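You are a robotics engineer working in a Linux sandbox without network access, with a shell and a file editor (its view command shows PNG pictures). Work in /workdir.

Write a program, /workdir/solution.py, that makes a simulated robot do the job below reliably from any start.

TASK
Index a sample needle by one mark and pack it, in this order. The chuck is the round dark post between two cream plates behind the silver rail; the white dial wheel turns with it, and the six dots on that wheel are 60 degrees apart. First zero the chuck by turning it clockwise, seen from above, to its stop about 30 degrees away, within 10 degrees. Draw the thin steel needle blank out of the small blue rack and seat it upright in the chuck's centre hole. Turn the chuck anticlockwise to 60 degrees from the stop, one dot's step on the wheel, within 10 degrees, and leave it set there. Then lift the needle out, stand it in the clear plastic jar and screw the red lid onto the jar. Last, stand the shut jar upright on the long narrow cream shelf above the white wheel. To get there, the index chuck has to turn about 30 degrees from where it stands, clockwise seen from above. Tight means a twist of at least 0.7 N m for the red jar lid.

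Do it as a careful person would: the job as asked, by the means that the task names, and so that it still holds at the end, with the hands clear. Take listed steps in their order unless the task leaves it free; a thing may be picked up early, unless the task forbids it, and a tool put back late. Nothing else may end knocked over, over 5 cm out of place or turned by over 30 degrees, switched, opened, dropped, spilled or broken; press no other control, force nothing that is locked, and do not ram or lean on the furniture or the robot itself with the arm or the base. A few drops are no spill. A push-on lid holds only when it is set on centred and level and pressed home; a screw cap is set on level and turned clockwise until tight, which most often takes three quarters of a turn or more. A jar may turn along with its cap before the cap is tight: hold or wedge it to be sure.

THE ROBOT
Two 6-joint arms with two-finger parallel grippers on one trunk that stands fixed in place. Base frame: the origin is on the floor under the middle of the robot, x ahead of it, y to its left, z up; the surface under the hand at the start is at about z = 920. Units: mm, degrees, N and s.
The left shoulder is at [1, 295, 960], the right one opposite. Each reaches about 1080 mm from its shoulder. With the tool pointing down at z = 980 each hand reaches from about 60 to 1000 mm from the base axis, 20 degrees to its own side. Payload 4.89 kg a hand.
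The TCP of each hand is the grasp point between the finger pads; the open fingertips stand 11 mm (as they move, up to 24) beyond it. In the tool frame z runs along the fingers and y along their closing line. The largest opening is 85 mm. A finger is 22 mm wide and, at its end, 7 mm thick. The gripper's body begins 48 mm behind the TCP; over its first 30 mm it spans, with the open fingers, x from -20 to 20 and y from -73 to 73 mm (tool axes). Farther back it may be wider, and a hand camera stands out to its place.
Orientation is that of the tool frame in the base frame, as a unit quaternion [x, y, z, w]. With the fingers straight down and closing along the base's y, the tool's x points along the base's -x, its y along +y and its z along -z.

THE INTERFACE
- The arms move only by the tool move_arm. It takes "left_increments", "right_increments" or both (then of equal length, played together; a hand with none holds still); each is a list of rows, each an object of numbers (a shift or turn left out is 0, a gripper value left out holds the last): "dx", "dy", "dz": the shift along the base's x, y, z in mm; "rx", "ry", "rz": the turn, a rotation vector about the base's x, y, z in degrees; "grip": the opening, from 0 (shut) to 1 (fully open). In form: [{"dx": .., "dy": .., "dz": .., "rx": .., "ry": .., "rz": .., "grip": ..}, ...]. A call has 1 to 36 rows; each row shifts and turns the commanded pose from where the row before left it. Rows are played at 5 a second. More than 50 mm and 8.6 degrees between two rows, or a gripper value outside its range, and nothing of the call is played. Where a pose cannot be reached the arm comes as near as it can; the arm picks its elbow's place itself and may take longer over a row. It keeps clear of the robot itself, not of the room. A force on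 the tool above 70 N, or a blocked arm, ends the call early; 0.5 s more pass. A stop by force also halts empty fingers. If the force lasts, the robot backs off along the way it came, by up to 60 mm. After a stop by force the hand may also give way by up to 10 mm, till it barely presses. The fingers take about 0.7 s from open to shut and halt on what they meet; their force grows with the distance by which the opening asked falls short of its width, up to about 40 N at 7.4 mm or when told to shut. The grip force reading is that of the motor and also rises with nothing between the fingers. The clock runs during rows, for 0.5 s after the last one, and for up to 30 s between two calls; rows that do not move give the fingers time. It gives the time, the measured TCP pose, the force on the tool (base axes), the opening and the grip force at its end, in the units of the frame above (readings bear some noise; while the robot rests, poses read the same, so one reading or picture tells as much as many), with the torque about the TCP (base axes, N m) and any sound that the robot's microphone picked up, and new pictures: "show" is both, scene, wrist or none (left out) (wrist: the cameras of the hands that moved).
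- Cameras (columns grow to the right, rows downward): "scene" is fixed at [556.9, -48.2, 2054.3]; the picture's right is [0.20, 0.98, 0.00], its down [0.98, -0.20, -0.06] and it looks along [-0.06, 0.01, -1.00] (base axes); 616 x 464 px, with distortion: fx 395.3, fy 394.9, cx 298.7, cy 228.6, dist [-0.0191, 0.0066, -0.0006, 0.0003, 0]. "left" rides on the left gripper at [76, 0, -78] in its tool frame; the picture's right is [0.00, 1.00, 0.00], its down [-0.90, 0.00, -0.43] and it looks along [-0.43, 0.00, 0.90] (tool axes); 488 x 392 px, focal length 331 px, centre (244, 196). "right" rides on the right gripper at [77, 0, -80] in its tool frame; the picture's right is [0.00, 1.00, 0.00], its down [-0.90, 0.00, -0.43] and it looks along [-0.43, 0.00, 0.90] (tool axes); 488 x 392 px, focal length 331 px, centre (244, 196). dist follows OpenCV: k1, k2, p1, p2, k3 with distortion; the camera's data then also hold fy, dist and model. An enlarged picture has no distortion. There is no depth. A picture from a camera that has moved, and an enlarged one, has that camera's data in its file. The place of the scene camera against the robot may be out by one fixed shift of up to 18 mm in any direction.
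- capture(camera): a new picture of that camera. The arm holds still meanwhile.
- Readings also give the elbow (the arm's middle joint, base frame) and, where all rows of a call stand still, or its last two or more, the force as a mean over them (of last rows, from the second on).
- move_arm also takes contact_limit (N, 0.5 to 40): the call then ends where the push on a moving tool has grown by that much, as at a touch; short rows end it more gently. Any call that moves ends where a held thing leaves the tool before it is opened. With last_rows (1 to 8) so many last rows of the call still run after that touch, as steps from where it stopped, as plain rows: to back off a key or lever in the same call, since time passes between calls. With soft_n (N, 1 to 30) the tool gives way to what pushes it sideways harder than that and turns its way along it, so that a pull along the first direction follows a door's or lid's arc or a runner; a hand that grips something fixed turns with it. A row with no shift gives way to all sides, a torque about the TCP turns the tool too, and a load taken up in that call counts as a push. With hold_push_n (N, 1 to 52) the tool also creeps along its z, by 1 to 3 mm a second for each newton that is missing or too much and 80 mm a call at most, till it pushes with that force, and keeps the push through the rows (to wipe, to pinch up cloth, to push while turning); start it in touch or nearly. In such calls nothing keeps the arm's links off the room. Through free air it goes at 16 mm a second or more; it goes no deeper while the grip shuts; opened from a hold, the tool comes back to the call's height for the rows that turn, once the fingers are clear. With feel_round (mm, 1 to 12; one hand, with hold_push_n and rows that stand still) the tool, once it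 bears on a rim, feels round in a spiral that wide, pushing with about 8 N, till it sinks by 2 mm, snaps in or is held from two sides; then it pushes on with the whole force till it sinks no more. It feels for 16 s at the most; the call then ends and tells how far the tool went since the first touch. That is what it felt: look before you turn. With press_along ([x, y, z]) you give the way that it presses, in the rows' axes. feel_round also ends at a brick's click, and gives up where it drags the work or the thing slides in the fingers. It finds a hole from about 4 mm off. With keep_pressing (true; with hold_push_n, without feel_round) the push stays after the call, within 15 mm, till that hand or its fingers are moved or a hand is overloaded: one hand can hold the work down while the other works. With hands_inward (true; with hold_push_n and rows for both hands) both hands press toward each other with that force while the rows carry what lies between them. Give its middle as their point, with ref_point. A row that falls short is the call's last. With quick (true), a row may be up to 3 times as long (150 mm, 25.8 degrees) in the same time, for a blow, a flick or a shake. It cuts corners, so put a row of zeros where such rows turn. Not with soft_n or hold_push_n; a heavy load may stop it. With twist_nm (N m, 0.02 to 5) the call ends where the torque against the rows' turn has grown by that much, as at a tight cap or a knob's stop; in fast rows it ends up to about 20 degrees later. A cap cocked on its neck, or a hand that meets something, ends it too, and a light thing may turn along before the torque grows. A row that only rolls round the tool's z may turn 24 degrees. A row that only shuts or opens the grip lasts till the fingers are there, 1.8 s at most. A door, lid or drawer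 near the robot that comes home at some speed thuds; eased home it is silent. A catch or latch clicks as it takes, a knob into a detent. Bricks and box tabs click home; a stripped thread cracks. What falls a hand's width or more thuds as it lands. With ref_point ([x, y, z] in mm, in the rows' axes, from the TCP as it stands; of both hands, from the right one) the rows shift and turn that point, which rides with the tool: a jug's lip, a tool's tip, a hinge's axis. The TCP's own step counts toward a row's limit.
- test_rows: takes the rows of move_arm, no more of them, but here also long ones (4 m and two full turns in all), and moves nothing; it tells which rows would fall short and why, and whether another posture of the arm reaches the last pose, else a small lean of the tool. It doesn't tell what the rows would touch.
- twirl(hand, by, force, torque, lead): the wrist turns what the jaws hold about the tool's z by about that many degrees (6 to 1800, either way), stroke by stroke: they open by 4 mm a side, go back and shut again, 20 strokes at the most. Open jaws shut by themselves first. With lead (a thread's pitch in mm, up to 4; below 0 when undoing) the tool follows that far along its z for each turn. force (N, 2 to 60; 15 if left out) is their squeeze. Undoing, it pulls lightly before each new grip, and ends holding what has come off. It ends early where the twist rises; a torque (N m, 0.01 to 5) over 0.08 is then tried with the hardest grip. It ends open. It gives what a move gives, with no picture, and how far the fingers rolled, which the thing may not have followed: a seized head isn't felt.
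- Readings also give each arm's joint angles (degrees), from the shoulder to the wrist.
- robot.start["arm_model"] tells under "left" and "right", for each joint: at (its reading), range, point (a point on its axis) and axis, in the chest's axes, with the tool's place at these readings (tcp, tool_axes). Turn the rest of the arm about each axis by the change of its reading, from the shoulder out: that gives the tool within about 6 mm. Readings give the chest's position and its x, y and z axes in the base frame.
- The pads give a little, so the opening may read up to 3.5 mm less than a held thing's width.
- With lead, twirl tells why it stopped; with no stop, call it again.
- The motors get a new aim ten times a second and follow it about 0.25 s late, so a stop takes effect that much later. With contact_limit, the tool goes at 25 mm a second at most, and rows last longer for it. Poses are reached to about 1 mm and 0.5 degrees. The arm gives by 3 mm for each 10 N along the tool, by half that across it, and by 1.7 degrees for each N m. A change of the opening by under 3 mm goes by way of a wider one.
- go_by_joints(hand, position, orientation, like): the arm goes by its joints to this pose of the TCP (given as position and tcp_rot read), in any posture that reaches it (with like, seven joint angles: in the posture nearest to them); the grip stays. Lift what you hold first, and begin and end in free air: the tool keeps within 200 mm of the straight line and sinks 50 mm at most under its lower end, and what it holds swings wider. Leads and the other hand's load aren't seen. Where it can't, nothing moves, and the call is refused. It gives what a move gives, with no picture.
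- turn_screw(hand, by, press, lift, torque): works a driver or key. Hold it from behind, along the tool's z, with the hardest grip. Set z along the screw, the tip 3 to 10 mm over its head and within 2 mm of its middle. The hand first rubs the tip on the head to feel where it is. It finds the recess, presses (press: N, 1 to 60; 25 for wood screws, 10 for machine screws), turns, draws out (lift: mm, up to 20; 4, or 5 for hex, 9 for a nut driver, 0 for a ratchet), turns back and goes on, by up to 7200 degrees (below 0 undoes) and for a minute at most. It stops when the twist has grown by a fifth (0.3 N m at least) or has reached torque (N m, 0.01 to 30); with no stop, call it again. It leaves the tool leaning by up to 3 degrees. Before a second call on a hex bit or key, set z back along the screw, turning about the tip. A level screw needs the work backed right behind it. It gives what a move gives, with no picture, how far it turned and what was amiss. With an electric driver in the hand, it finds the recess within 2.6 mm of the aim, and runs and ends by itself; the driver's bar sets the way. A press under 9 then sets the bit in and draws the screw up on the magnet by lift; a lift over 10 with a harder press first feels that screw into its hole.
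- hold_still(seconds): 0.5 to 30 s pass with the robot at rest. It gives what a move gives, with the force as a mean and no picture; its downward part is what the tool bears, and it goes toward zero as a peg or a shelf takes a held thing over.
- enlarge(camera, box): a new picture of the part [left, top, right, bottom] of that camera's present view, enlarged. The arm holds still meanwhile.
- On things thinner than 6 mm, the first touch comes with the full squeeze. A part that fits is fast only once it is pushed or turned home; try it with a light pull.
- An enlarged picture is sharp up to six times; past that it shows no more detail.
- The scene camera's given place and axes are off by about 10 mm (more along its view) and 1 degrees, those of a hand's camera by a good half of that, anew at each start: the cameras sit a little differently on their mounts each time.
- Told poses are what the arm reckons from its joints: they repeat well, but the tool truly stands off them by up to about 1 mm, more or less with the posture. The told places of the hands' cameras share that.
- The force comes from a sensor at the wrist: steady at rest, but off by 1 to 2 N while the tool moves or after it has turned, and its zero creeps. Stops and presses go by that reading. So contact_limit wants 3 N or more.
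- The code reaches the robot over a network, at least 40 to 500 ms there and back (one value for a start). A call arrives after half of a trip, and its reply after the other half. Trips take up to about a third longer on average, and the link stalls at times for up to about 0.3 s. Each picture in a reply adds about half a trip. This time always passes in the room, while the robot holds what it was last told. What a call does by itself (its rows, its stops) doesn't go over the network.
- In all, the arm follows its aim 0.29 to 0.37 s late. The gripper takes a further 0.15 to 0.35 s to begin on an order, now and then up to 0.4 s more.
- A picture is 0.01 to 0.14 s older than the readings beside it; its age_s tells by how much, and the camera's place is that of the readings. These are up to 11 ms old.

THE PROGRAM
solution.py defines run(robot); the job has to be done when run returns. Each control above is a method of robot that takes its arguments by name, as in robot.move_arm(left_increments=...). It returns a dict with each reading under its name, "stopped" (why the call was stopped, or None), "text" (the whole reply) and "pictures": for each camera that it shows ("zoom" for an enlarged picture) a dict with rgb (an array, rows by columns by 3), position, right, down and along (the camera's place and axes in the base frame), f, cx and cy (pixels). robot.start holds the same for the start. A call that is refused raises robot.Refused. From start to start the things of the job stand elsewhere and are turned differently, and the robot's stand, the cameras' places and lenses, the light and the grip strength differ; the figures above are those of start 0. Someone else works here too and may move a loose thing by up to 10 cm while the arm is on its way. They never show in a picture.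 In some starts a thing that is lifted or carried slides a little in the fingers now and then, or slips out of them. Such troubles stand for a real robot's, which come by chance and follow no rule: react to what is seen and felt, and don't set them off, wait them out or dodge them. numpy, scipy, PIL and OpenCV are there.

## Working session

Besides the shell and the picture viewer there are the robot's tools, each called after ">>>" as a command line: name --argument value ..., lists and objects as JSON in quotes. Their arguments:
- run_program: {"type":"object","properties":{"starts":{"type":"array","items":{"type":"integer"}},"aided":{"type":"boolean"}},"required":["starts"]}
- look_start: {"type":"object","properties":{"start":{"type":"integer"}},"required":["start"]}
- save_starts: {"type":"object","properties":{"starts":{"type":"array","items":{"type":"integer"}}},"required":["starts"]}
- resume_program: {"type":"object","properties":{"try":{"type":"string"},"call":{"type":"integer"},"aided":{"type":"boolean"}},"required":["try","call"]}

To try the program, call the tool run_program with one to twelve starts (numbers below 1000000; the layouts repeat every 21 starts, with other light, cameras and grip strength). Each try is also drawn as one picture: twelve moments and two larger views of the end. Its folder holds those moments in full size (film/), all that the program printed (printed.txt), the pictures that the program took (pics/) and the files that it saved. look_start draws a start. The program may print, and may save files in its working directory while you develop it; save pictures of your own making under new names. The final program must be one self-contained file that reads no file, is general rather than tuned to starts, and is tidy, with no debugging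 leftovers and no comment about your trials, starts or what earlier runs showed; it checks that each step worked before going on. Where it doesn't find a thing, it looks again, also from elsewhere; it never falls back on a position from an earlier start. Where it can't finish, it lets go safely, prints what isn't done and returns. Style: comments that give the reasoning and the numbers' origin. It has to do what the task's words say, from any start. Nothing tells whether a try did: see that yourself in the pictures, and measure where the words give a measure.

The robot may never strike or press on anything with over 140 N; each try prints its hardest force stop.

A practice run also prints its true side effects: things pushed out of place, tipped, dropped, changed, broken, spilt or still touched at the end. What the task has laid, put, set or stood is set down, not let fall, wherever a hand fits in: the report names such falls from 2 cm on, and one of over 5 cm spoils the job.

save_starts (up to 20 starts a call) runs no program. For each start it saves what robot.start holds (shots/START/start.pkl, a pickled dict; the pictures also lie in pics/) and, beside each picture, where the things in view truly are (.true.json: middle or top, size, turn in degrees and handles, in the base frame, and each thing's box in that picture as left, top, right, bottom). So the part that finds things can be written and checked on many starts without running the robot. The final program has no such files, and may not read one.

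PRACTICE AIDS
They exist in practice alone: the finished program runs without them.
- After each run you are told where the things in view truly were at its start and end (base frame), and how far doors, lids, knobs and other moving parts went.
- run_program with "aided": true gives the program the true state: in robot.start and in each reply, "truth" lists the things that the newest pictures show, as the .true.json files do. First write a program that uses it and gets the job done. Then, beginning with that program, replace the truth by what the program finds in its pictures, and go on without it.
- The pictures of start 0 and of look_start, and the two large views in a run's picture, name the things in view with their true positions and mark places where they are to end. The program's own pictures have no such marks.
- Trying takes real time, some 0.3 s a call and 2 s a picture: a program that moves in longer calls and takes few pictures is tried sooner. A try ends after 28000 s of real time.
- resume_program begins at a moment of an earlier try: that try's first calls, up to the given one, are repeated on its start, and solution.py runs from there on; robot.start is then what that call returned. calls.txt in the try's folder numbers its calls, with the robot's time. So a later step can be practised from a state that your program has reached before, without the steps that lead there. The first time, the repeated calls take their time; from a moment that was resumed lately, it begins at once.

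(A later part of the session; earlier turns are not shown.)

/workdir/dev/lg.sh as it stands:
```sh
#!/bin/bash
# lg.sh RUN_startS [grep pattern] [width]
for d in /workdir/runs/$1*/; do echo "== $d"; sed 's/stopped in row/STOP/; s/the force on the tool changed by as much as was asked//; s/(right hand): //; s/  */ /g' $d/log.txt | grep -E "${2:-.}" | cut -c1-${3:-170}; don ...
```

>>> run_program --starts '[6302,6311,6318,6320,6300,6301,6305,6306,6307,6308,6312,6313]'

```text
start 6302: the program ran to its end; ended at 318 s after 176 calls; force stops 0; side effects: none; picture: runs/034_start6302/film.png
truly, at the start (base frame, mm): index chuck middle [685.0, -133.0, 1006.0], turned to 30.0 degrees (shut 0.0, open 240.0); needle blank middle [366.0, 109.0, 986.0], turned -90.0 degrees; index chuck bore top [685.0, -133.0, 1000.0], turned -60.0 degrees; needle jar middle [328.0, -66.0, 994.0], turned -31.0 degrees; narrow feed shelf top [800.0, 10.0, 1078.0], turned -90.0 degrees; blue needle rack middle [400.0, 111.0, 942.0], turned 0.0 degrees; red jar lid middle [380.0, -150.0, 927.0], turned -90.0 degrees; white index wheel middle [654.0, 68.0, 975.0], turned to 30.0 degrees (shut 0.0, open 240.0); banded card pack middle [402.0, 345.0, 957.0], turned -90.0 degrees; needle pallet middle [711.0, -322.0, 1196.0], turned -90.0 degrees; needle pallet middle [710.0, -321.0, 1176.0], turned -91.0 degrees; card holder middle [400.0, 345.0, 950.0], turned -90.0 degrees; needle pallet middle [711.0, -323.0, 1155.0], turned -90.0 degrees; needle pallet middle [710.0, -322.0, 1135.0], turned -90.0 degrees
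truly, at the end (base frame, mm): index chuck middle [685.0, -133.0, 1006.0], turned to 60.3 degrees (shut 0.0, open 240.0); needle blank middle [788.0, 25.0, 1141.0], turned -42.0 degrees; index chuck bore top [685.0, -133.0, 1000.0], turned -30.0 degrees; needle jar middle [801.0, 24.0, 1152.0], turned -9.0 degrees; blue needle rack middle [400.0, 111.0, 942.0], turned 0.0 degrees; banded card pack middle [402.0, 345.0, 957.0], turned -90.0 degrees; card holder middle [400.0, 345.0, 950.0], turned -90.0 degrees; red jar lid middle [801.0, 24.0, 1222.0], turned -134.0 degrees; white index wheel middle [654.0, 68.0, 975.0], turned to 60.3 degrees (shut 0.0, open 240.0)
truly, parts that move: index chuck turns from 0 (shut) to 240 (open) degrees: 30 at the start, 0.2 to 60.3 on the way, 60.3 at the end; white index wheel turns from 0 (shut) to 240 (open) degrees: 30 at the start, 0.2 to 60.3 on the way, 60.3 at the end

start 6311: the program ran to its end; ended at 357 s after 181 calls; force stops 0; side effects: none; picture: runs/034_start6311/film.png
truly, at the start (base frame, mm): index chuck middle [685.0, -133.0, 1006.0], turned to 30.0 degrees (shut 0.0, open 240.0); needle blank middle [440.0, 149.0, 986.0], turned -90.0 degrees; index chuck bore top [685.0, -133.0, 1000.0], turned -60.0 degrees; needle jar middle [401.0, -229.0, 994.0], turned 21.0 degrees; narrow feed shelf top [800.0, 10.0, 1078.0], turned -90.0 degrees; needle pallet middle [711.0, -322.0, 1196.0], turned -90.0 degrees; needle pallet middle [710.0, -321.0, 1176.0], turned -91.0 degrees; needle pallet middle [711.0, -323.0, 1155.0], turned -90.0 degrees; needle pallet middle [710.0, -322.0, 1135.0], turned -90.0 degrees; needle pallet middle [711.0, -321.0, 1114.0], turned -91.0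 degrees; needle pallet middle [710.0, -323.0, 1094.0], turned -90.0 degrees; needle pallet middle [711.0, -322.0, 1073.0], turned -90.0 degrees; needle pallet middle [710.0, -321.0, 1053.0], turned -91.0 degrees; needle pallet middle [711.0, -323.0, 1033.0], turned -90.0 degrees; blue needle rack middle [477.0, 150.0, 942.0], turned 0.0 degrees; needle pallet middle [710.0, -322.0, 1012.0], turned -90.0 degrees
truly, at the end (base frame, mm): index chuck middle [685.0, -133.0, 1006.0], turned to 60.7 degrees (shut 0.0, open 240.0); needle blank middle [799.0, 33.0, 1141.0], turned 14.0 degrees; index chuck bore top [685.0, -133.0, 1000.0], turned -29.0 degrees; needle jar middle [798.0, 22.0, 1152.0], turned 92.0 degrees; banded card pack middle [402.0, 345.0, 957.0], turned -90.0 degrees; blue needle rack middle [477.0, 150.0, 942.0], turned 0.0 degrees; card holder middle [400.0, 345.0, 950.0], turned -90.0 degrees; red jar lid middle [798.0, 22.0, 1222.0], turned -122.0 degrees; white index wheel middle [654.0, 68.0, 975.0], turned to 60.7 degrees (shut 0.0, open 240.0)
truly, parts that move: index chuck turns from 0 (shut) to 240 (open) degrees: 30 at the start, 0.4 to 60.7 on the way, 60.7 at the end; white index wheel turns from 0 (shut) to 240 (open) degrees: 30 at the start, 0.4 to 60.7 on the way, 60.7 at the end

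start 6318: the program ran to its end; ended at 290 s after 165 calls; force stops 0; side effects: none; picture: runs/034_start6318/film.png
truly, at the start (base frame, mm): index chuck middle [735.0, -183.0, 1006.0], turned to 30.0 degrees (shut 0.0, open 240.0); needle blank middle [416.0, 174.0, 986.0], turned -90.0 degrees; index chuck bore top [735.0, -183.0, 1000.0], turned -60.0 degrees; needle jar middle [399.0, 15.0, 994.0], turned 65.0 degrees; narrow feed shelf top [850.0, -40.0, 1078.0], turned -90.0 degrees; red jar lid middle [430.0, -200.0, 927.0], turned -90.0 degrees; blue needle rack middle [450.0, 176.0, 942.0], turned 0.0 degrees; banded card pack middle [452.0, 295.0, 957.0], turned -90.0 degrees; needle pallet middle [761.0, -372.0, 1196.0], turned -90.0 degrees; needle pallet middle [760.0, -371.0, 1176.0], turned -90.0 degrees; card holder middle [450.0, 295.0, 950.0], turned -90.0 degrees; needle pallet middle [761.0, -373.0, 1155.0], turned -89.0 degrees; needle pallet middle [760.0, -372.0, 1135.0], turned -90.0 degrees; needle pallet middle [761.0, -371.0, 1114.0], turned -91.0 degrees; needle pallet middle [760.0, -373.0, 1094.0], turned -90.0 degrees; needle pallet middle [761.0, -372.0, 1073.0], turned -90.0 degrees
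truly, at the end (base frame, mm): index chuck middle [735.0, -183.0, 1006.0], turned to 61.7 degrees (shut 0.0, open 240.0); needle blank middle [860.0, -21.0, 1141.0], turned -38.0 degrees; index chuck bore top [735.0, -183.0, 1000.0], turned -28.0 degrees; needle jar middle [850.0, -27.0, 1152.0], turned 88.0 degrees; blue needle rack middle [450.0, 176.0, 942.0], turned 0.0 degrees; banded card pack middle [452.0, 295.0, 957.0], turned -90.0 degrees
truly, parts that move: index chuck turns from 0 (shut) to 240 (open) degrees: 30 at the start, 0.5 to 61.7 on the way, 61.7 at the end; white index wheel turns from 0 (shut) to 240 (open) degrees: 30 at the start, 0.5 to 61.7 on the way, 61.7 at the end

start 6320: the program ran to its end; ended at 300 s after 167 calls; force stops 0; side effects: none; picture: runs/034_start6320/film.png
truly, at the start (base frame, mm): index chuck middle [685.0, -133.0, 1006.0], turned to 30.0 degrees (shut 0.0, open 240.0); needle blank middle [366.0, 186.0, 986.0], turned -90.0 degrees; index chuck bore top [685.0, -133.0, 1000.0], turned -60.0 degrees; needle jar middle [467.0, 100.0, 994.0], turned -12.0 degrees; narrow feed shelf top [800.0, 10.0, 1078.0], turned -90.0 degrees; blue needle rack middle [400.0, 188.0, 942.0], turned 0.0 degrees; red jar lid middle [380.0, -150.0, 927.0], turned -90.0 degrees; banded card pack middle [402.0, 345.0, 957.0], turned -90.0 degrees; needle pallet middle [711.0, -322.0, 1196.0], turned -90.0 degrees; needle pallet middle [710.0, -321.0, 1176.0], turned -91.0 degrees; card holder middle [400.0, 345.0, 950.0], turned -90.0 degrees; needle pallet middle [711.0, -323.0, 1155.0], turned -90.0 degrees; needle pallet middle [710.0, -322.0, 1135.0], turned -90.0 degrees
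truly, at the end (base frame, mm): index chuck middle [685.0, -133.0, 1006.0], turned to 61.9 degrees (shut 0.0, open 240.0); needle blank middle [796.0, 34.0, 1141.0], turned 50.0 degrees; index chuck bore top [685.0, -133.0, 1000.0], turned -28.0 degrees; needle jar middle [797.0, 22.0, 1152.0], turned 7.0 degrees; banded card pack middle [402.0, 345.0, 957.0], turned -90.0 degrees; blue needle rack middle [400.0, 188.0, 942.0], turned 0.0 degrees; card holder middle [400.0, 345.0, 950.0], turned -90.0 degrees; red jar lid middle [797.0, 22.0, 1222.0], turned -133.0 degrees; white index wheel middle [654.0, 68.0, 975.0], turned to 61.9 degrees (shut 0.0, open 240.0)
truly, parts that move: index chuck turns from 0 (shut) to 240 (open) degrees: 30 at the start, 0.5 to 61.9 on the way, 61.9 at the end; white index wheel turns from 0 (shut) to 240 (open) degrees: 30 at the start, 0.5 to 61.9 on the way, 61.9 at the end

start 6300: the program ran to its end; ended at 333 s after 164 calls; force stops 0; side effects: none; picture: runs/034_start6300/film.png
truly, at the start (base frame, mm): index chuck middle [685.0, -183.0, 1006.0], turned to 30.0 degrees (shut 0.0, open 240.0); needle blank middle [366.0, 167.0, 986.0], turned -90.0 degrees; index chuck bore top [685.0, -183.0, 1000.0], turned -60.0 degrees; needle jar middle [459.0, 0.0, 994.0], turned 25.0 degrees; narrow feed shelf top [800.0, -40.0, 1078.0], turned -90.0 degrees; blue needle rack middle [400.0, 169.0, 942.0], turned 0.0 degrees; needle pallet middle [711.0, -372.0, 1196.0], turned -90.0 degrees; needle pallet middle [710.0, -371.0, 1176.0], turned -91.0 degrees; red jar lid middle [380.0, -200.0, 927.0], turned -90.0 degrees; needle pallet middle [711.0, -373.0, 1155.0], turned -90.0 degrees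; needle pallet middle [710.0, -372.0, 1135.0], turned -90.0 degrees; banded card pack middle [402.0, 295.0, 957.0], turned -90.0 degrees; needle pallet middle [711.0, -371.0, 1114.0], turned -91.0 degrees; needle pallet middle [710.0, -373.0, 1094.0], turned -90.0 degrees; card holder middle [400.0, 295.0, 950.0], turned -90.0 degrees; needle pallet middle [711.0, -372.0, 1073.0], turned -90.0 degrees
truly, at the end (base frame, mm): index chuck middle [685.0, -183.0, 1006.0], turned to 59.8 degrees (shut 0.0, open 240.0); needle blank middle [806.0, -36.0, 1141.0], turned 72.0 degrees; index chuck bore top [685.0, -183.0, 1000.0], turned -30.0 degrees; needle jar middle [800.0, -27.0, 1152.0], turned 63.0 degrees; narrow feed shelf top [800.0, -40.0, 1078.0], turned -90.0 degrees; blue needle rack middle [400.0, 169.0, 942.0], turned 0.0 degrees; banded card pack middle [402.0, 295.0, 957.0], turned -90.0 degrees; red jar lid middle [800.0, -27.0, 1222.0], turned -109.0 degrees; white index wheel middle [654.0, 18.0, 975.0], turned to 59.8 degrees (shut 0.0, open 240.0); card holder middle [400.0, 295.0, 950.0], turned -90.0 degrees
truly, parts that move: index chuck turns from 0 (shut) to 240 (open) degrees: 30 at the start, 0.3 to 59.8 on the way, 59.8 at the end; white index wheel turns from 0 (shut) to 240 (open) degrees: 30 at the start, 0.3 to 59.8 on the way, 59.8 at the end

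start 6301: the program ran to its end; ended at 322 s after 165 calls; force stops 0; side effects: none; picture: runs/034_start6301/film.png
truly, at the start (base frame, mm): index chuck middle [685.0, -133.0, 1006.0], turned to 30.0 degrees (shut 0.0, open 240.0); needle blank middle [366.0, 202.0, 986.0], turned -90.0 degrees; index chuck bore top [685.0, -133.0, 1000.0], turned -60.0 degrees; needle jar middle [486.0, -3.0, 994.0], turned -132.0 degrees; narrow feed shelf top [800.0, 10.0, 1078.0], turned -90.0 degrees; blue needle rack middle [400.0, 204.0, 942.0], turned 0.0 degrees; banded card pack middle [402.0, 345.0, 957.0], turned -90.0 degrees; red jar lid middle [380.0, -150.0, 927.0], turned -90.0 degrees; card holder middle [400.0, 345.0, 950.0], turned -90.0 degrees; white index wheel middle [654.0, 68.0, 975.0], turned to 30.0 degrees (shut 0.0, open 240.0); needle pallet middle [711.0, -322.0, 1196.0], turned -90.0 degrees; needle pallet middle [710.0, -321.0, 1176.0], turned -91.0 degrees; needle pallet middle [711.0, -323.0, 1155.0], turned -90.0 degrees; needle pallet middle [710.0, -322.0, 1135.0], turned -90.0 degrees
truly, at the end (base frame, mm): index chuck middle [685.0, -133.0, 1006.0], turned to 59.9 degrees (shut 0.0, open 240.0); needle blank middle [811.0, 29.0, 1141.0], turned 68.0 degrees; index chuck bore top [685.0, -133.0, 1000.0], turned -30.0 degrees; needle jar middle [801.0, 23.0, 1152.0], turned -93.0 degrees; narrow feed shelf top [800.0, 10.0, 1078.0], turned -90.0 degrees; banded card pack middle [402.0, 345.0, 957.0], turned -90.0 degrees; card holder middle [400.0, 345.0, 950.0], turned -90.0 degrees; blue needle rack middle [400.0, 204.0, 942.0], turned 0.0 degrees; red jar lid middle [801.0, 23.0, 1222.0], turned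 -133.0 degrees; white index wheel middle [654.0, 68.0, 975.0], turned to 59.9 degrees (shut 0.0, open 240.0)
truly, parts that move: index chuck turns from 0 (shut) to 240 (open) degrees: 30 at the start, 0.3 to 59.9 on the way, 59.9 at the end; white index wheel turns from 0 (shut) to 240 (open) degrees: 30 at the start, 0.3 to 59.9 on the way, 59.9 at the end

start 6305: the program ran to its end; ended at 337 s after 197 calls; force stops 0; side effects: none; picture: runs/034_start6305/film.png
truly, at the start (base frame, mm): index chuck middle [685.0, -183.0, 1006.0], turned to 30.0 degrees (shut 0.0, open 240.0); needle blank middle [366.0, 140.0, 986.0], turned -90.0 degrees; index chuck bore top [685.0, -183.0, 1000.0], turned -60.0 degrees; needle jar middle [460.0, -161.0, 994.0], turned -113.0 degrees; narrow feed shelf top [800.0, -40.0, 1078.0], turned -90.0 degrees; blue needle rack middle [400.0, 142.0, 942.0], turned 0.0 degrees; needle pallet middle [711.0, -372.0, 1196.0], turned -90.0 degrees; needle pallet middle [710.0, -371.0, 1176.0], turned -91.0 degrees; needle pallet middle [711.0, -373.0, 1155.0], turned -90.0 degrees; needle pallet middle [710.0, -372.0, 1135.0], turned -90.0 degrees; banded card pack middle [402.0, 295.0, 957.0], turned -90.0 degrees; needle pallet middle [711.0, -371.0, 1114.0], turned -91.0 degrees
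truly, at the end (base frame, mm): index chuck middle [685.0, -183.0, 1006.0], turned to 61.1 degrees (shut 0.0, open 240.0); needle blank middle [790.0, -31.0, 1141.0], turned 75.0 degrees; index chuck bore top [685.0, -183.0, 1000.0], turned -29.0 degrees; needle jar middle [801.0, -27.0, 1152.0], turned -70.0 degrees; blue needle rack middle [400.0, 142.0, 942.0], turned 0.0 degrees; banded card pack middle [402.0, 295.0, 957.0], turned -90.0 degrees; white index wheel middle [654.0, 18.0, 975.0], turned to 61.1 degrees (shut 0.0, open 240.0); red jar lid middle [801.0, -27.0, 1222.0], turned -129.0 degrees; card holder middle [400.0, 295.0, 950.0], turned -90.0 degrees
truly, parts that move: index chuck turns from 0 (shut) to 240 (open) degrees: 30 at the start, 0.4 to 61.1 on the way, 61.1 at the end; white index wheel turns from 0 (shut) to 240 (open) degrees: 30 at the start, 0.4 to 61.1 on the way, 61.1 at the end

start 6306: the program ran to its end; ended at 296 s after 163 calls; force stops 0; side effects: none; picture: runs/034_start6306/film.png
truly, at the start (base frame, mm): index chuck middle [685.0, -133.0, 1006.0], turned to 30.0 degrees (shut 0.0, open 240.0); needle blank middle [366.0, 205.0, 986.0], turned -90.0 degrees; index chuck bore top [685.0, -133.0, 1000.0], turned -60.0 degrees; needle jar middle [487.0, -7.0, 994.0], turned 88.0 degrees; narrow feed shelf top [800.0, 10.0, 1078.0], turned -90.0 degrees; blue needle rack middle [400.0, 207.0, 942.0], turned 0.0 degrees; red jar lid middle [380.0, -150.0, 927.0], turned -90.0 degrees; needle pallet middle [711.0, -322.0, 1196.0], turned -90.0 degrees; needle pallet middle [710.0, -321.0, 1176.0], turned -91.0 degrees; needle pallet middle [711.0, -323.0, 1155.0], turned -90.0 degrees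; banded card pack middle [402.0, 345.0, 957.0], turned -90.0 degrees; needle pallet middle [710.0, -322.0, 1135.0], turned -90.0 degrees
truly, at the end (base frame, mm): index chuck middle [685.0, -133.0, 1006.0], turned to 61.0 degrees (shut 0.0, open 240.0); needle blank middle [808.0, 27.0, 1141.0], turned 66.0 degrees; index chuck bore top [685.0, -133.0, 1000.0], turned -29.0 degrees; needle jar middle [800.0, 21.0, 1152.0], turned 127.0 degrees; narrow feed shelf top [800.0, 10.0, 1078.0], turned -90.0 degrees; banded card pack middle [402.0, 345.0, 957.0], turned -90.0 degrees; card holder middle [400.0, 345.0, 950.0], turned -90.0 degrees; blue needle rack middle [400.0, 207.0, 942.0], turned 0.0 degrees; red jar lid middle [800.0, 21.0, 1222.0], turned -123.0 degrees; white index wheel middle [654.0, 68.0, 975.0], turned to 61.0 degrees (shut 0.0, open 240.0)
truly, parts that move: index chuck turns from 0 (shut) to 240 (open) degrees: 30 at the start, 0.2 to 61 on the way, 61 at the end; white index wheel turns from 0 (shut) to 240 (open) degrees: 30 at the start, 0.2 to 61 on the way, 61 at the end

start 6307: the program ran to its end; ended at 319 s after 180 calls; force stops 0; side effects: none; picture: runs/034_start6307/film.png
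truly, at the start (base frame, mm): index chuck middle [685.0, -133.0, 1006.0], turned to 30.0 degrees (shut 0.0, open 240.0); needle blank middle [366.0, 125.0, 986.0], turned -90.0 degrees; index chuck bore top [685.0, -133.0, 1000.0], turned -60.0 degrees; needle jar middle [488.0, -180.0, 994.0], turned -124.0 degrees; narrow feed shelf top [800.0, 10.0, 1078.0], turned -90.0 degrees; blue needle rack middle [400.0, 127.0, 942.0], turned 0.0 degrees; red jar lid middle [380.0, -150.0, 927.0], turned -90.0 degrees; needle pallet middle [711.0, -322.0, 1196.0], turned -90.0 degrees; needle pallet middle [710.0, -321.0, 1176.0], turned -91.0 degrees; needle pallet middle [711.0, -323.0, 1155.0], turned -90.0 degrees; white index wheel middle [654.0, 68.0, 975.0], turned to 30.0 degrees (shut 0.0, open 240.0); needle pallet middle [710.0, -322.0, 1135.0], turned -90.0 degrees
truly, at the end (base frame, mm): index chuck middle [685.0, -133.0, 1006.0], turned to 59.8 degrees (shut 0.0, open 240.0); needle blank middle [805.0, 29.0, 1141.0], turned 92.0 degrees; index chuck bore top [685.0, -133.0, 1000.0], turned -30.0 degrees; needle jar middle [799.0, 21.0, 1152.0], turned -60.0 degrees; narrow feed shelf top [800.0, 10.0, 1078.0], turned -90.0 degrees; blue needle rack middle [400.0, 127.0, 942.0], turned 0.0 degrees; banded card pack middle [402.0, 345.0, 957.0], turned -90.0 degrees; card holder middle [400.0, 345.0, 950.0], turned -90.0 degrees; red jar lid middle [799.0, 21.0, 1222.0], turned -121.0 degrees; white index wheel middle [654.0, 68.0, 975.0], turned to 59.8 degrees (shut 0.0, open 240.0)
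truly, parts that move: index chuck turns from 0 (shut) to 240 (open) degrees: 30 at the start, 0.1 to 59.8 on the way, 59.8 at the end; white index wheel turns from 0 (shut) to 240 (open) degrees: 30 at the start, 0.1 to 59.8 on the way, 59.8 at the end

start 6308: the program ran to its end; ended at 316 s after 166 calls; force stops 0; side effects: none; picture: runs/034_start6308/film.png
truly, at the start (base frame, mm): index chuck middle [685.0, -133.0, 1006.0], turned to 30.0 degrees (shut 0.0, open 240.0); needle blank middle [401.0, 148.0, 986.0], turned -90.0 degrees; index chuck bore top [685.0, -133.0, 1000.0], turned -60.0 degrees; needle jar middle [460.0, 18.0, 994.0], turned 148.0 degrees; narrow feed shelf top [800.0, 10.0, 1078.0], turned -90.0 degrees; blue needle rack middle [435.0, 150.0, 942.0], turned 0.0 degrees; red jar lid middle [380.0, -150.0, 927.0], turned -90.0 degrees; banded card pack middle [402.0, 345.0, 957.0], turned -90.0 degrees; needle pallet middle [711.0, -322.0, 1196.0], turned -90.0 degrees; needle pallet middle [710.0, -321.0, 1176.0], turned -91.0 degrees; card holder middle [400.0, 345.0, 950.0], turned -90.0 degrees; needle pallet middle [711.0, -323.0, 1155.0], turned -90.0 degrees; needle pallet middle [710.0, -322.0, 1135.0], turned -90.0 degrees; white index wheel middle [654.0, 68.0, 975.0], turned to 30.0 degrees (shut 0.0, open 240.0); needle pallet middle [711.0, -321.0, 1114.0], turned -91.0 degrees; needle pallet middle [710.0, -323.0, 1094.0], turned -90.0 degrees
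truly, at the end (base frame, mm): index chuck middle [685.0, -133.0, 1006.0], turned to 60.3 degrees (shut 0.0, open 240.0); needle blank middle [792.0, 15.0, 1141.0], turned -28.0 degrees; index chuck bore top [685.0, -133.0, 1000.0], turned -30.0 degrees; needle jar middle [799.0, 23.0, 1152.0], turned -179.0 degrees; narrow feed shelf top [800.0, 10.0, 1078.0], turned -90.0 degrees; blue needle rack middle [435.0, 150.0, 942.0], turned 0.0 degrees; banded card pack middle [402.0, 345.0, 957.0], turned -90.0 degrees; card holder middle [400.0, 345.0, 950.0], turned -90.0 degrees; red jar lid middle [799.0, 23.0, 1222.0], turned -123.0 degrees; white index wheel middle [654.0, 68.0, 975.0], turned to 60.3 degrees (shut 0.0, open 240.0)
truly, parts that move: index chuck turns from 0 (shut) to 240 (open) degrees: 30 at the start, 0 to 60.3 on the way, 60.3 at the end; white index wheel turns from 0 (shut) to 240 (open) degrees: 30 at the start, -0 to 60.3 on the way, 60.3 at the end

start 6312: the program ran to its end; ended at 303 s after 163 calls; force stops 0; side effects: none; picture: runs/034_start6312/film.png
truly, at the start (base frame, mm): index chuck middle [685.0, -133.0, 1006.0], turned to 30.0 degrees (shut 0.0, open 240.0); needle blank middle [366.0, 111.0, 986.0], turned -90.0 degrees; index chuck bore top [685.0, -133.0, 1000.0], turned -60.0 degrees; needle jar middle [441.0, 9.0, 994.0], turned -31.0 degrees; narrow feed shelf top [800.0, 10.0, 1078.0], turned -90.0 degrees; needle pallet middle [711.0, -322.0, 1196.0], turned -90.0 degrees; needle pallet middle [710.0, -321.0, 1176.0], turned -91.0 degrees; needle pallet middle [710.0, -322.0, 1135.0], turned -90.0 degrees; needle pallet middle [711.0, -321.0, 1114.0], turned -91.0 degrees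; red jar lid middle [380.0, -150.0, 927.0], turned -90.0 degrees; needle pallet middle [710.0, -323.0, 1094.0], turned -90.0 degrees; blue needle rack middle [400.0, 113.0, 942.0], turned 0.0 degrees; needle pallet middle [711.0, -322.0, 1073.0], turned -90.0 degrees; needle pallet middle [710.0, -321.0, 1053.0], turned -91.0 degrees; needle pallet middle [711.0, -323.0, 1033.0], turned -90.0 degrees; needle pallet middle [710.0, -322.0, 1012.0], turned -90.0 degrees
truly, at the end (base frame, mm): index chuck middle [685.0, -133.0, 1006.0], turned to 59.8 degrees (shut 0.0, open 240.0); needle blank middle [788.0, 22.0, 1141.0], turned 62.0 degrees; index chuck bore top [685.0, -133.0, 1000.0], turned -30.0 degrees; needle jar middle [800.0, 23.0, 1152.0], turned 1.0 degrees; blue needle rack middle [401.0, 113.0, 942.0], turned 0.0 degrees; banded card pack middle [402.0, 345.0, 957.0], turned -90.0 degrees; card holder middle [400.0, 345.0, 950.0], turned -90.0 degrees; red jar lid middle [800.0, 23.0, 1222.0], turned -125.0 degrees; white index wheel middle [654.0, 68.0, 975.0], turned to 59.8 degrees (shut 0.0, open 240.0)
truly, parts that move: index chuck turns from 0 (shut) to 240 (open) degrees: 30 at the start, 0.1 to 59.8 on the way, 59.8 at the end; white index wheel turns from 0 (shut) to 240 (open) degrees: 30 at the start, 0.1 to 59.8 on the way, 59.8 at the end

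start 6313: the program ran to its end; ended at 388 s after 176 calls; force stops 0; side effects: none; picture: runs/034_start6313/film.png
truly, at the start (base frame, mm): index chuck middle [685.0, -133.0, 1006.0], turned to 30.0 degrees (shut 0.0, open 240.0); needle blank middle [366.0, 117.0, 986.0], turned -90.0 degrees; index chuck bore top [685.0, -133.0, 1000.0], turned -60.0 degrees; needle jar middle [359.0, 29.0, 994.0], turned -105.0 degrees; narrow feed shelf top [800.0, 10.0, 1078.0], turned -90.0 degrees; needle pallet middle [711.0, -322.0, 1196.0], turned -90.0 degrees; needle pallet middle [710.0, -321.0, 1176.0], turned -91.0 degrees; needle pallet middle [711.0, -323.0, 1155.0], turned -90.0 degrees; needle pallet middle [710.0, -322.0, 1135.0], turned -90.0 degrees; needle pallet middle [711.0, -321.0, 1114.0], turned -91.0 degrees; red jar lid middle [380.0, -150.0, 927.0], turned -90.0 degrees; needle pallet middle [710.0, -323.0, 1094.0], turned -90.0 degrees; needle pallet middle [711.0, -322.0, 1073.0], turned -90.0 degrees; needle pallet middle [710.0, -321.0, 1053.0], turned -91.0 degrees; blue needle rack middle [400.0, 119.0, 942.0], turned 0.0 degrees; needle pallet middle [711.0, -323.0, 1033.0], turned -90.0 degrees
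truly, at the end (base frame, mm): index chuck middle [685.0, -133.0, 1006.0], turned to 60.8 degrees (shut 0.0, open 240.0); needle blank middle [798.0, 10.0, 1141.0], turned -35.0 degrees; index chuck bore top [685.0, -133.0, 1000.0], turned -29.0 degrees; needle jar middle [801.0, 22.0, 1152.0], turned -79.0 degrees; narrow feed shelf top [800.0, 10.0, 1078.0], turned -90.0 degrees; blue needle rack middle [400.0, 119.0, 942.0], turned 0.0 degrees; banded card pack middle [402.0, 345.0, 957.0], turned -90.0 degrees; card holder middle [400.0, 345.0, 950.0], turned -90.0 degrees; red jar lid middle [801.0, 22.0, 1222.0], turned -128.0 degrees; white index wheel middle [654.0, 68.0, 975.0], turned to 60.8 degrees (shut 0.0, open 240.0)
truly, parts that move: index chuck turns from 0 (shut) to 240 (open) degrees: 30 at the start, 0.3 to 60.8 on the way, 60.8 at the end; white index wheel turns from 0 (shut) to 240 (open) degrees: 30 at the start, 0.3 to 60.8 on the way, 60.8 at the end
```

```bash
cd /workdir/dev; ./lg.sh 034 'TROUBLE|None|left the' 200; cat /workdir/runs/034*/printed.txt; for d in /workdir/runs/034*; do grep -E 'fit_mount' $d/log.txt | tail -1; done
```

```text
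== /workdir/runs/034_start6300/
 find_bore None 
== /workdir/runs/034_start6301/
 find_bore None 
== /workdir/runs/034_start6302/
 find_bore None 
== /workdir/runs/034_start6305/
!!! TROUBLE the views of the chuck don't agree
 find_bore None 
== /workdir/runs/034_start6306/
 find_bore None 
== /workdir/runs/034_start6307/
 find_bore None 
== /workdir/runs/034_start6308/
 find_bore None 
== /workdir/runs/034_start6311/
 find_bore None 
== /workdir/runs/034_start6312/
 find_bore None 
== /workdir/runs/034_start6313/
 find_bore None 
== /workdir/runs/034_start6318/
 find_bore None 
== /workdir/runs/034_start6320/
 find_bore None 
    fit_mount ([-1.1 -6.2 1.2 -0. 0.2 0.3] [ 686.1 -183. 1039.2] 0.30) 
    fit_mount ([ -4.5 1. -10.5 -0.3 0.2 0.9] [ 685.5 -133.2 1039.1] 0.21) 
    fit_mount ([ 6.6 2.5 -0.2 0.6 -0.7 -0.4] [ 684.6 -132.6 1038.4] 0.32) 
    fit_mount ([-3.4 1.8 -0.7 0.1 -0.3 -0.3] [ 686.5 -184.1 1039. ] 0.23) 
    fit_mount ([-3.8 3.1 -3.6 -0. -0. 0. ] [ 685.7 -134.1 1038.6] 0.21) 
    fit_mount ([-1. -2.4 5.1 -0.6 0.4 -0.3] [ 684.1 -133.5 1038.1] 0.17) 
    fit_mount ([-0.6 -1.6 -5.6 0.4 -0.1 0.5] [ 684.5 -133.4 1038.7] 0.23) 
    fit_mount ([ 3.4 0.6 -7.6 0. 0. 0.7] [ 684.4 -133.9 1038.6] 0.15) 
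    fit_mount ([ 0.4 2.5 1.6 -0.4 0.2 0.2] [ 684.9 -133.2 1039.6] 0.25) 
    fit_mount ([-2.6 -3.5 5.9 0.1 0.2 0. ] [ 684.3 -133.8 1038.3] 0.30) 
    fit_mount ([-3.9 1.2 6.8 0.7 0.1 -0.4] [ 736.1 -182.1 1038.7] 0.27) 
    fit_mount ([ 0.4 -4.5 -10.1 -0.1 -0.3 -0.2] [ 685.1 -132.2 1038.7] 0.15) 
```

View /workdir/runs/034_start6318/film.png

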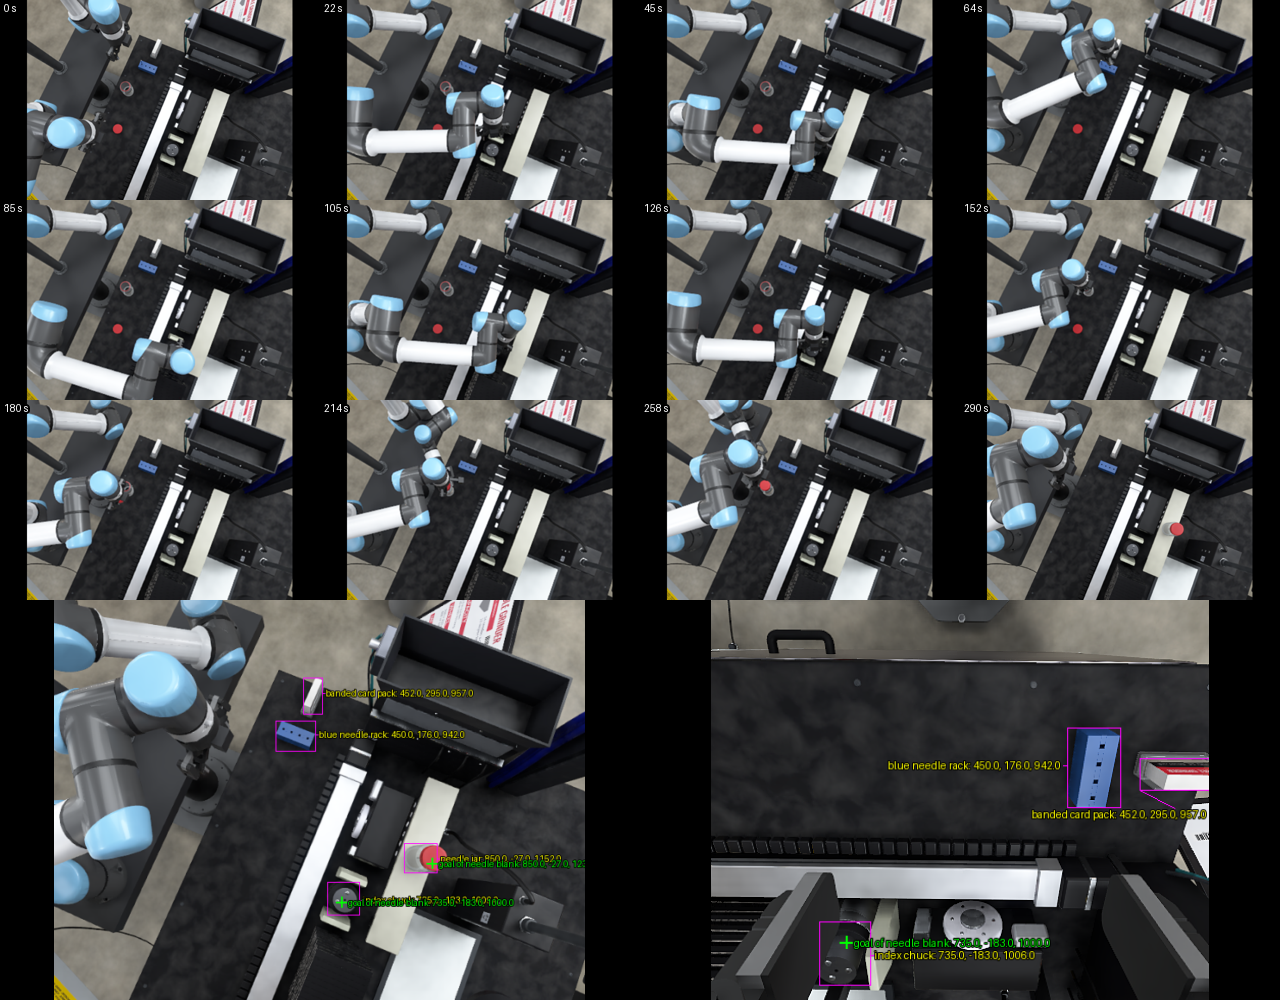

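```bash
cd /workdir/dev && for d in /workdir/runs/034*; do grep -B2 'find_bore None' $d/log.txt | head -1 | cut -c1-100; done; sed -n 1,45p /workdir/runs/034_start6305/log.txt | cut -c1-120; cat show.py
```

```text
10 22.3s find_machine>calibrate r [ 735.7 -175. 1134.2] F[-1.1 1.1 -0.3] Mz -0.08 o68.4 j6 10  
10 21.8s find_machine>calibrate r [ 736.2 -124.3 1133.5] F[-1. 0.1 0.7] Mz 0.01 o68.5 j6 12  
10 20.9s find_machine>calibrate r [ 735.8 -125.4 1134.9] F[ 0.4 0.5 -0.1] Mz -0.05 o68.3 j6 15  
27 40.4s find_machine>calibrate r [ 736.1 -176.1 1134. ] F[0.8 2.9 2.5] Mz -0.18 o68.2 j6 11  
10 20.3s find_machine>calibrate r [ 734.9 -126.1 1134. ] F[-1.2 -0.1 -0.5] Mz 0.02 o68.4 j6 14  
10 19.9s find_machine>calibrate r [ 733.9 -126. 1133.8] F[-0.6 0.2 0.3] Mz 0.0 o68.5 j6 15  
10 21.5s find_machine>calibrate r [ 734.6 -124.7 1134.9] F[0. 0.7 0.5] Mz -0.03 o68.5 j6 13  
10 22.1s find_machine>calibrate r [ 734.8 -125.6 1134.2] F[-1. 0. 0.6] Mz -0.02 o68.4 j6 13  
10 20.7s find_machine>calibrate r [ 735.4 -127.3 1133.6] F[-0.1 0.3 -0.4] Mz -0.04 o68.4 j6 14  
10 23.1s find_machine>calibrate r [ 734.1 -126.1 1133.8] F[ 0.8 -0.1 1.3] Mz 0.03 o68.3 j6 14  
10 19.2s find_machine>calibrate r [ 782.6 -175.4 1134.9] F[-0.9 0.8 0. ] Mz -0.03 o68.3 j6 10  
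10 20.1s find_machine>calibrate r [ 737.7 -123.9 1134.3] F[-0.2 1.1 -3.1] Mz -0.06 o68.2 j6 15  
1 8.0s park_left>swing_left l [ 465.1 436.4 1380.2] F[-1. -2.5 0.5] Mz 0.34 o85.0 j6 4  
2 9.9s park_left>swing_left l [ 379.4 550. 1301.6] F[-0.7 -2.4 0.3] Mz 0.21 o85.0 j6 0  
3 13.1s find_machine r [ 589.2 -49.7 1279.3] F[0.6 2.4 2.8] Mz -0.15 o85.0 j6 25  
4 find_machine capture
    find_shelf ([ 800.3 -21.7 1078. ] -1.00) [0.5s]
    find_plate_pairs ([ 683. -176.7 1039. ] [ 643.4 -40. 1039. ] [1250. 105.5 1039. ]) 
5 find_machine enlarge
    find_bore [ 684.8 -177.1 1039. ] 
6 16.0s find_machine>calibrate r [ 685.4 -147.9 1209.1] F[-0.2 -1. 0.9] Mz 0.03 o68.2 j6 -22  
7 find_machine>calibrate enlarge
    find_bore [ 682.6 -180.5 1039. ] 
    fit_mount ([-3.3 2.2 -1.4 -0. -0.3 -0. ] [ 686.8 -183.3 1039. ] 0.03) 
8 18.1s find_machine>calibrate r [ 698.6 -97.5 1145. ] F[-0.6 -0.4 0.4] Mz 0.0 o68.2 j6 17  
9 find_machine>calibrate enlarge
    find_bore [ 686.8 -184.1 1039. ] 
    fit_mount ([-2.5 1.9 -0.4 0. -0.4 -0.1] [ 686.5 -183.6 1039.1] 0.06) 
10 20.1s find_machine>calibrate r [ 736.7 -176.4 1134. ] F[1.5 3.1 2.9] Mz -0.18 o68.2 j6 10  
11 find_machine>calibrate enlarge
    find_bore [ 695.7 -169.5 1039.1] 
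    fit_mount ([-23.7 7.9 1.3 0.7 3. -3.9] [ 694.5 -189.2 1048.5] 1.45) 
12 23.0s find_machine>calibrate r [ 660.6 -129. 1164. ] F[0.6 3.4 1.3] Mz -0.21 o68.2 j6 85  
13 find_machine>calibrate enlarge
    find_bore [ 675.5 -184.9 1048.5] 
    fit_mount ([-8.8 3. -7.4 -1.3 2.3 -1.7] [ 688.2 -175.2 1054.1] 3.53) 
14 25.3s find_machine>calibrate r [ 608.6 -163.2 1148.8] F[ 0.6 2.4 -1.5] Mz -0.08 o68.2 j6 103  
15 find_machine>calibrate enlarge
    find_bore [ 689.2 -181.7 1054.1] 
    fit_mount ([-11.2 2.2 -5.9 -0.7 2.5 -2.4] [ 687.9 -178. 1050.3] 3.67) 
16 27.3s find_machine>calibrate r [ 742.1 -169.5 1159.5] F[-0.3 3.1 -1.2] Mz -0.09 o68.2 j6 101  
17 find_machine>calibrate enlarge
    find_bore [ 690.6 -184.5 1050.3] 
    fit_mount ([-14.3 -0.3 -6.6 -0.9 2.5 -1.5] [ 686.9 -180.7 1047.4] 4.53) 
18 31.0s find_machine>calibrate r [ 687.9 -172. 1157.6] F[ 0.6 -0.4 -0.5] Mz -0.02 o68.2 j6 11  
19 find_machine>calibrate enlarge
    find_bore [ 684.4 -184.9 1047.4] 
    fit_mount ([-14.2 1.6 -7.9 -0.6 2.5 -1.7] [ 687.2 -181.5 1047.5] 5.59) 
    fit_mount ([-14.2 1.6 -7.9 -0.6 2.5 -1.7] [ 687.2 -181.5 1047.5] 5.59) 
!!! TROUBLE the views of the chuck don't agree
20 33.3s find_machine r [ 590.2 -49.9 1279.9] F[1. 2.5 2.3] Mz -0.16 o85.0 j6 25  
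21 find_machine capture
    find_shelf ([ 801.1 -21.4 1078. ] -1.00) [0.5s]
    find_plate_pairs ([ 681.7 -176.6 1039. ] [ 644.1 -40. 1039. ] [1112.8 337.9 1039. ]) 
22 find_machine enlarge
    find_bore [ 684.8 -177. 1039. ] 
23 36.3s find_machine>calibrate r [ 685.2 -147.4 1209.3] F[ 0. -0.2 0.5] Mz 0.02 o68.2 j6 -22  
import sys,glob
from geo import *
a=sys.argv[1].split('_');run=sorted(glob.glob(f'/workdir/runs/{int(a[0]):03d}_start'+(a[1] if len(a)>1 else '*')))[0]
f=[x for x in sorted(glob.glob(run+'/pics/*.png')) if '000_' not in x]
if len(sys.argv)>2 and sys.argv[2]!='all': f=[f[i] for i in eval('np.r_['+sys.argv[2]+']') if i<len(f)]
print([x.split('/')[-1][:-4] for x in f])
sheet(f,'/workdir/dev/m.png',int(sys.argv[3]) if len(sys.argv)>3 else 4,float(sys.argv[4]) if len(sys.argv)>4 else .7)
```

```bash
cd /workdir/dev && python3 show.py 34_6305 0:9 3 0.7
```

```text
['006_right', '007_zoom', '009_zoom', '012_zoom', '014_zoom', '016_zoom', '019_zoom', '021_zoom', '024_zoom']
```

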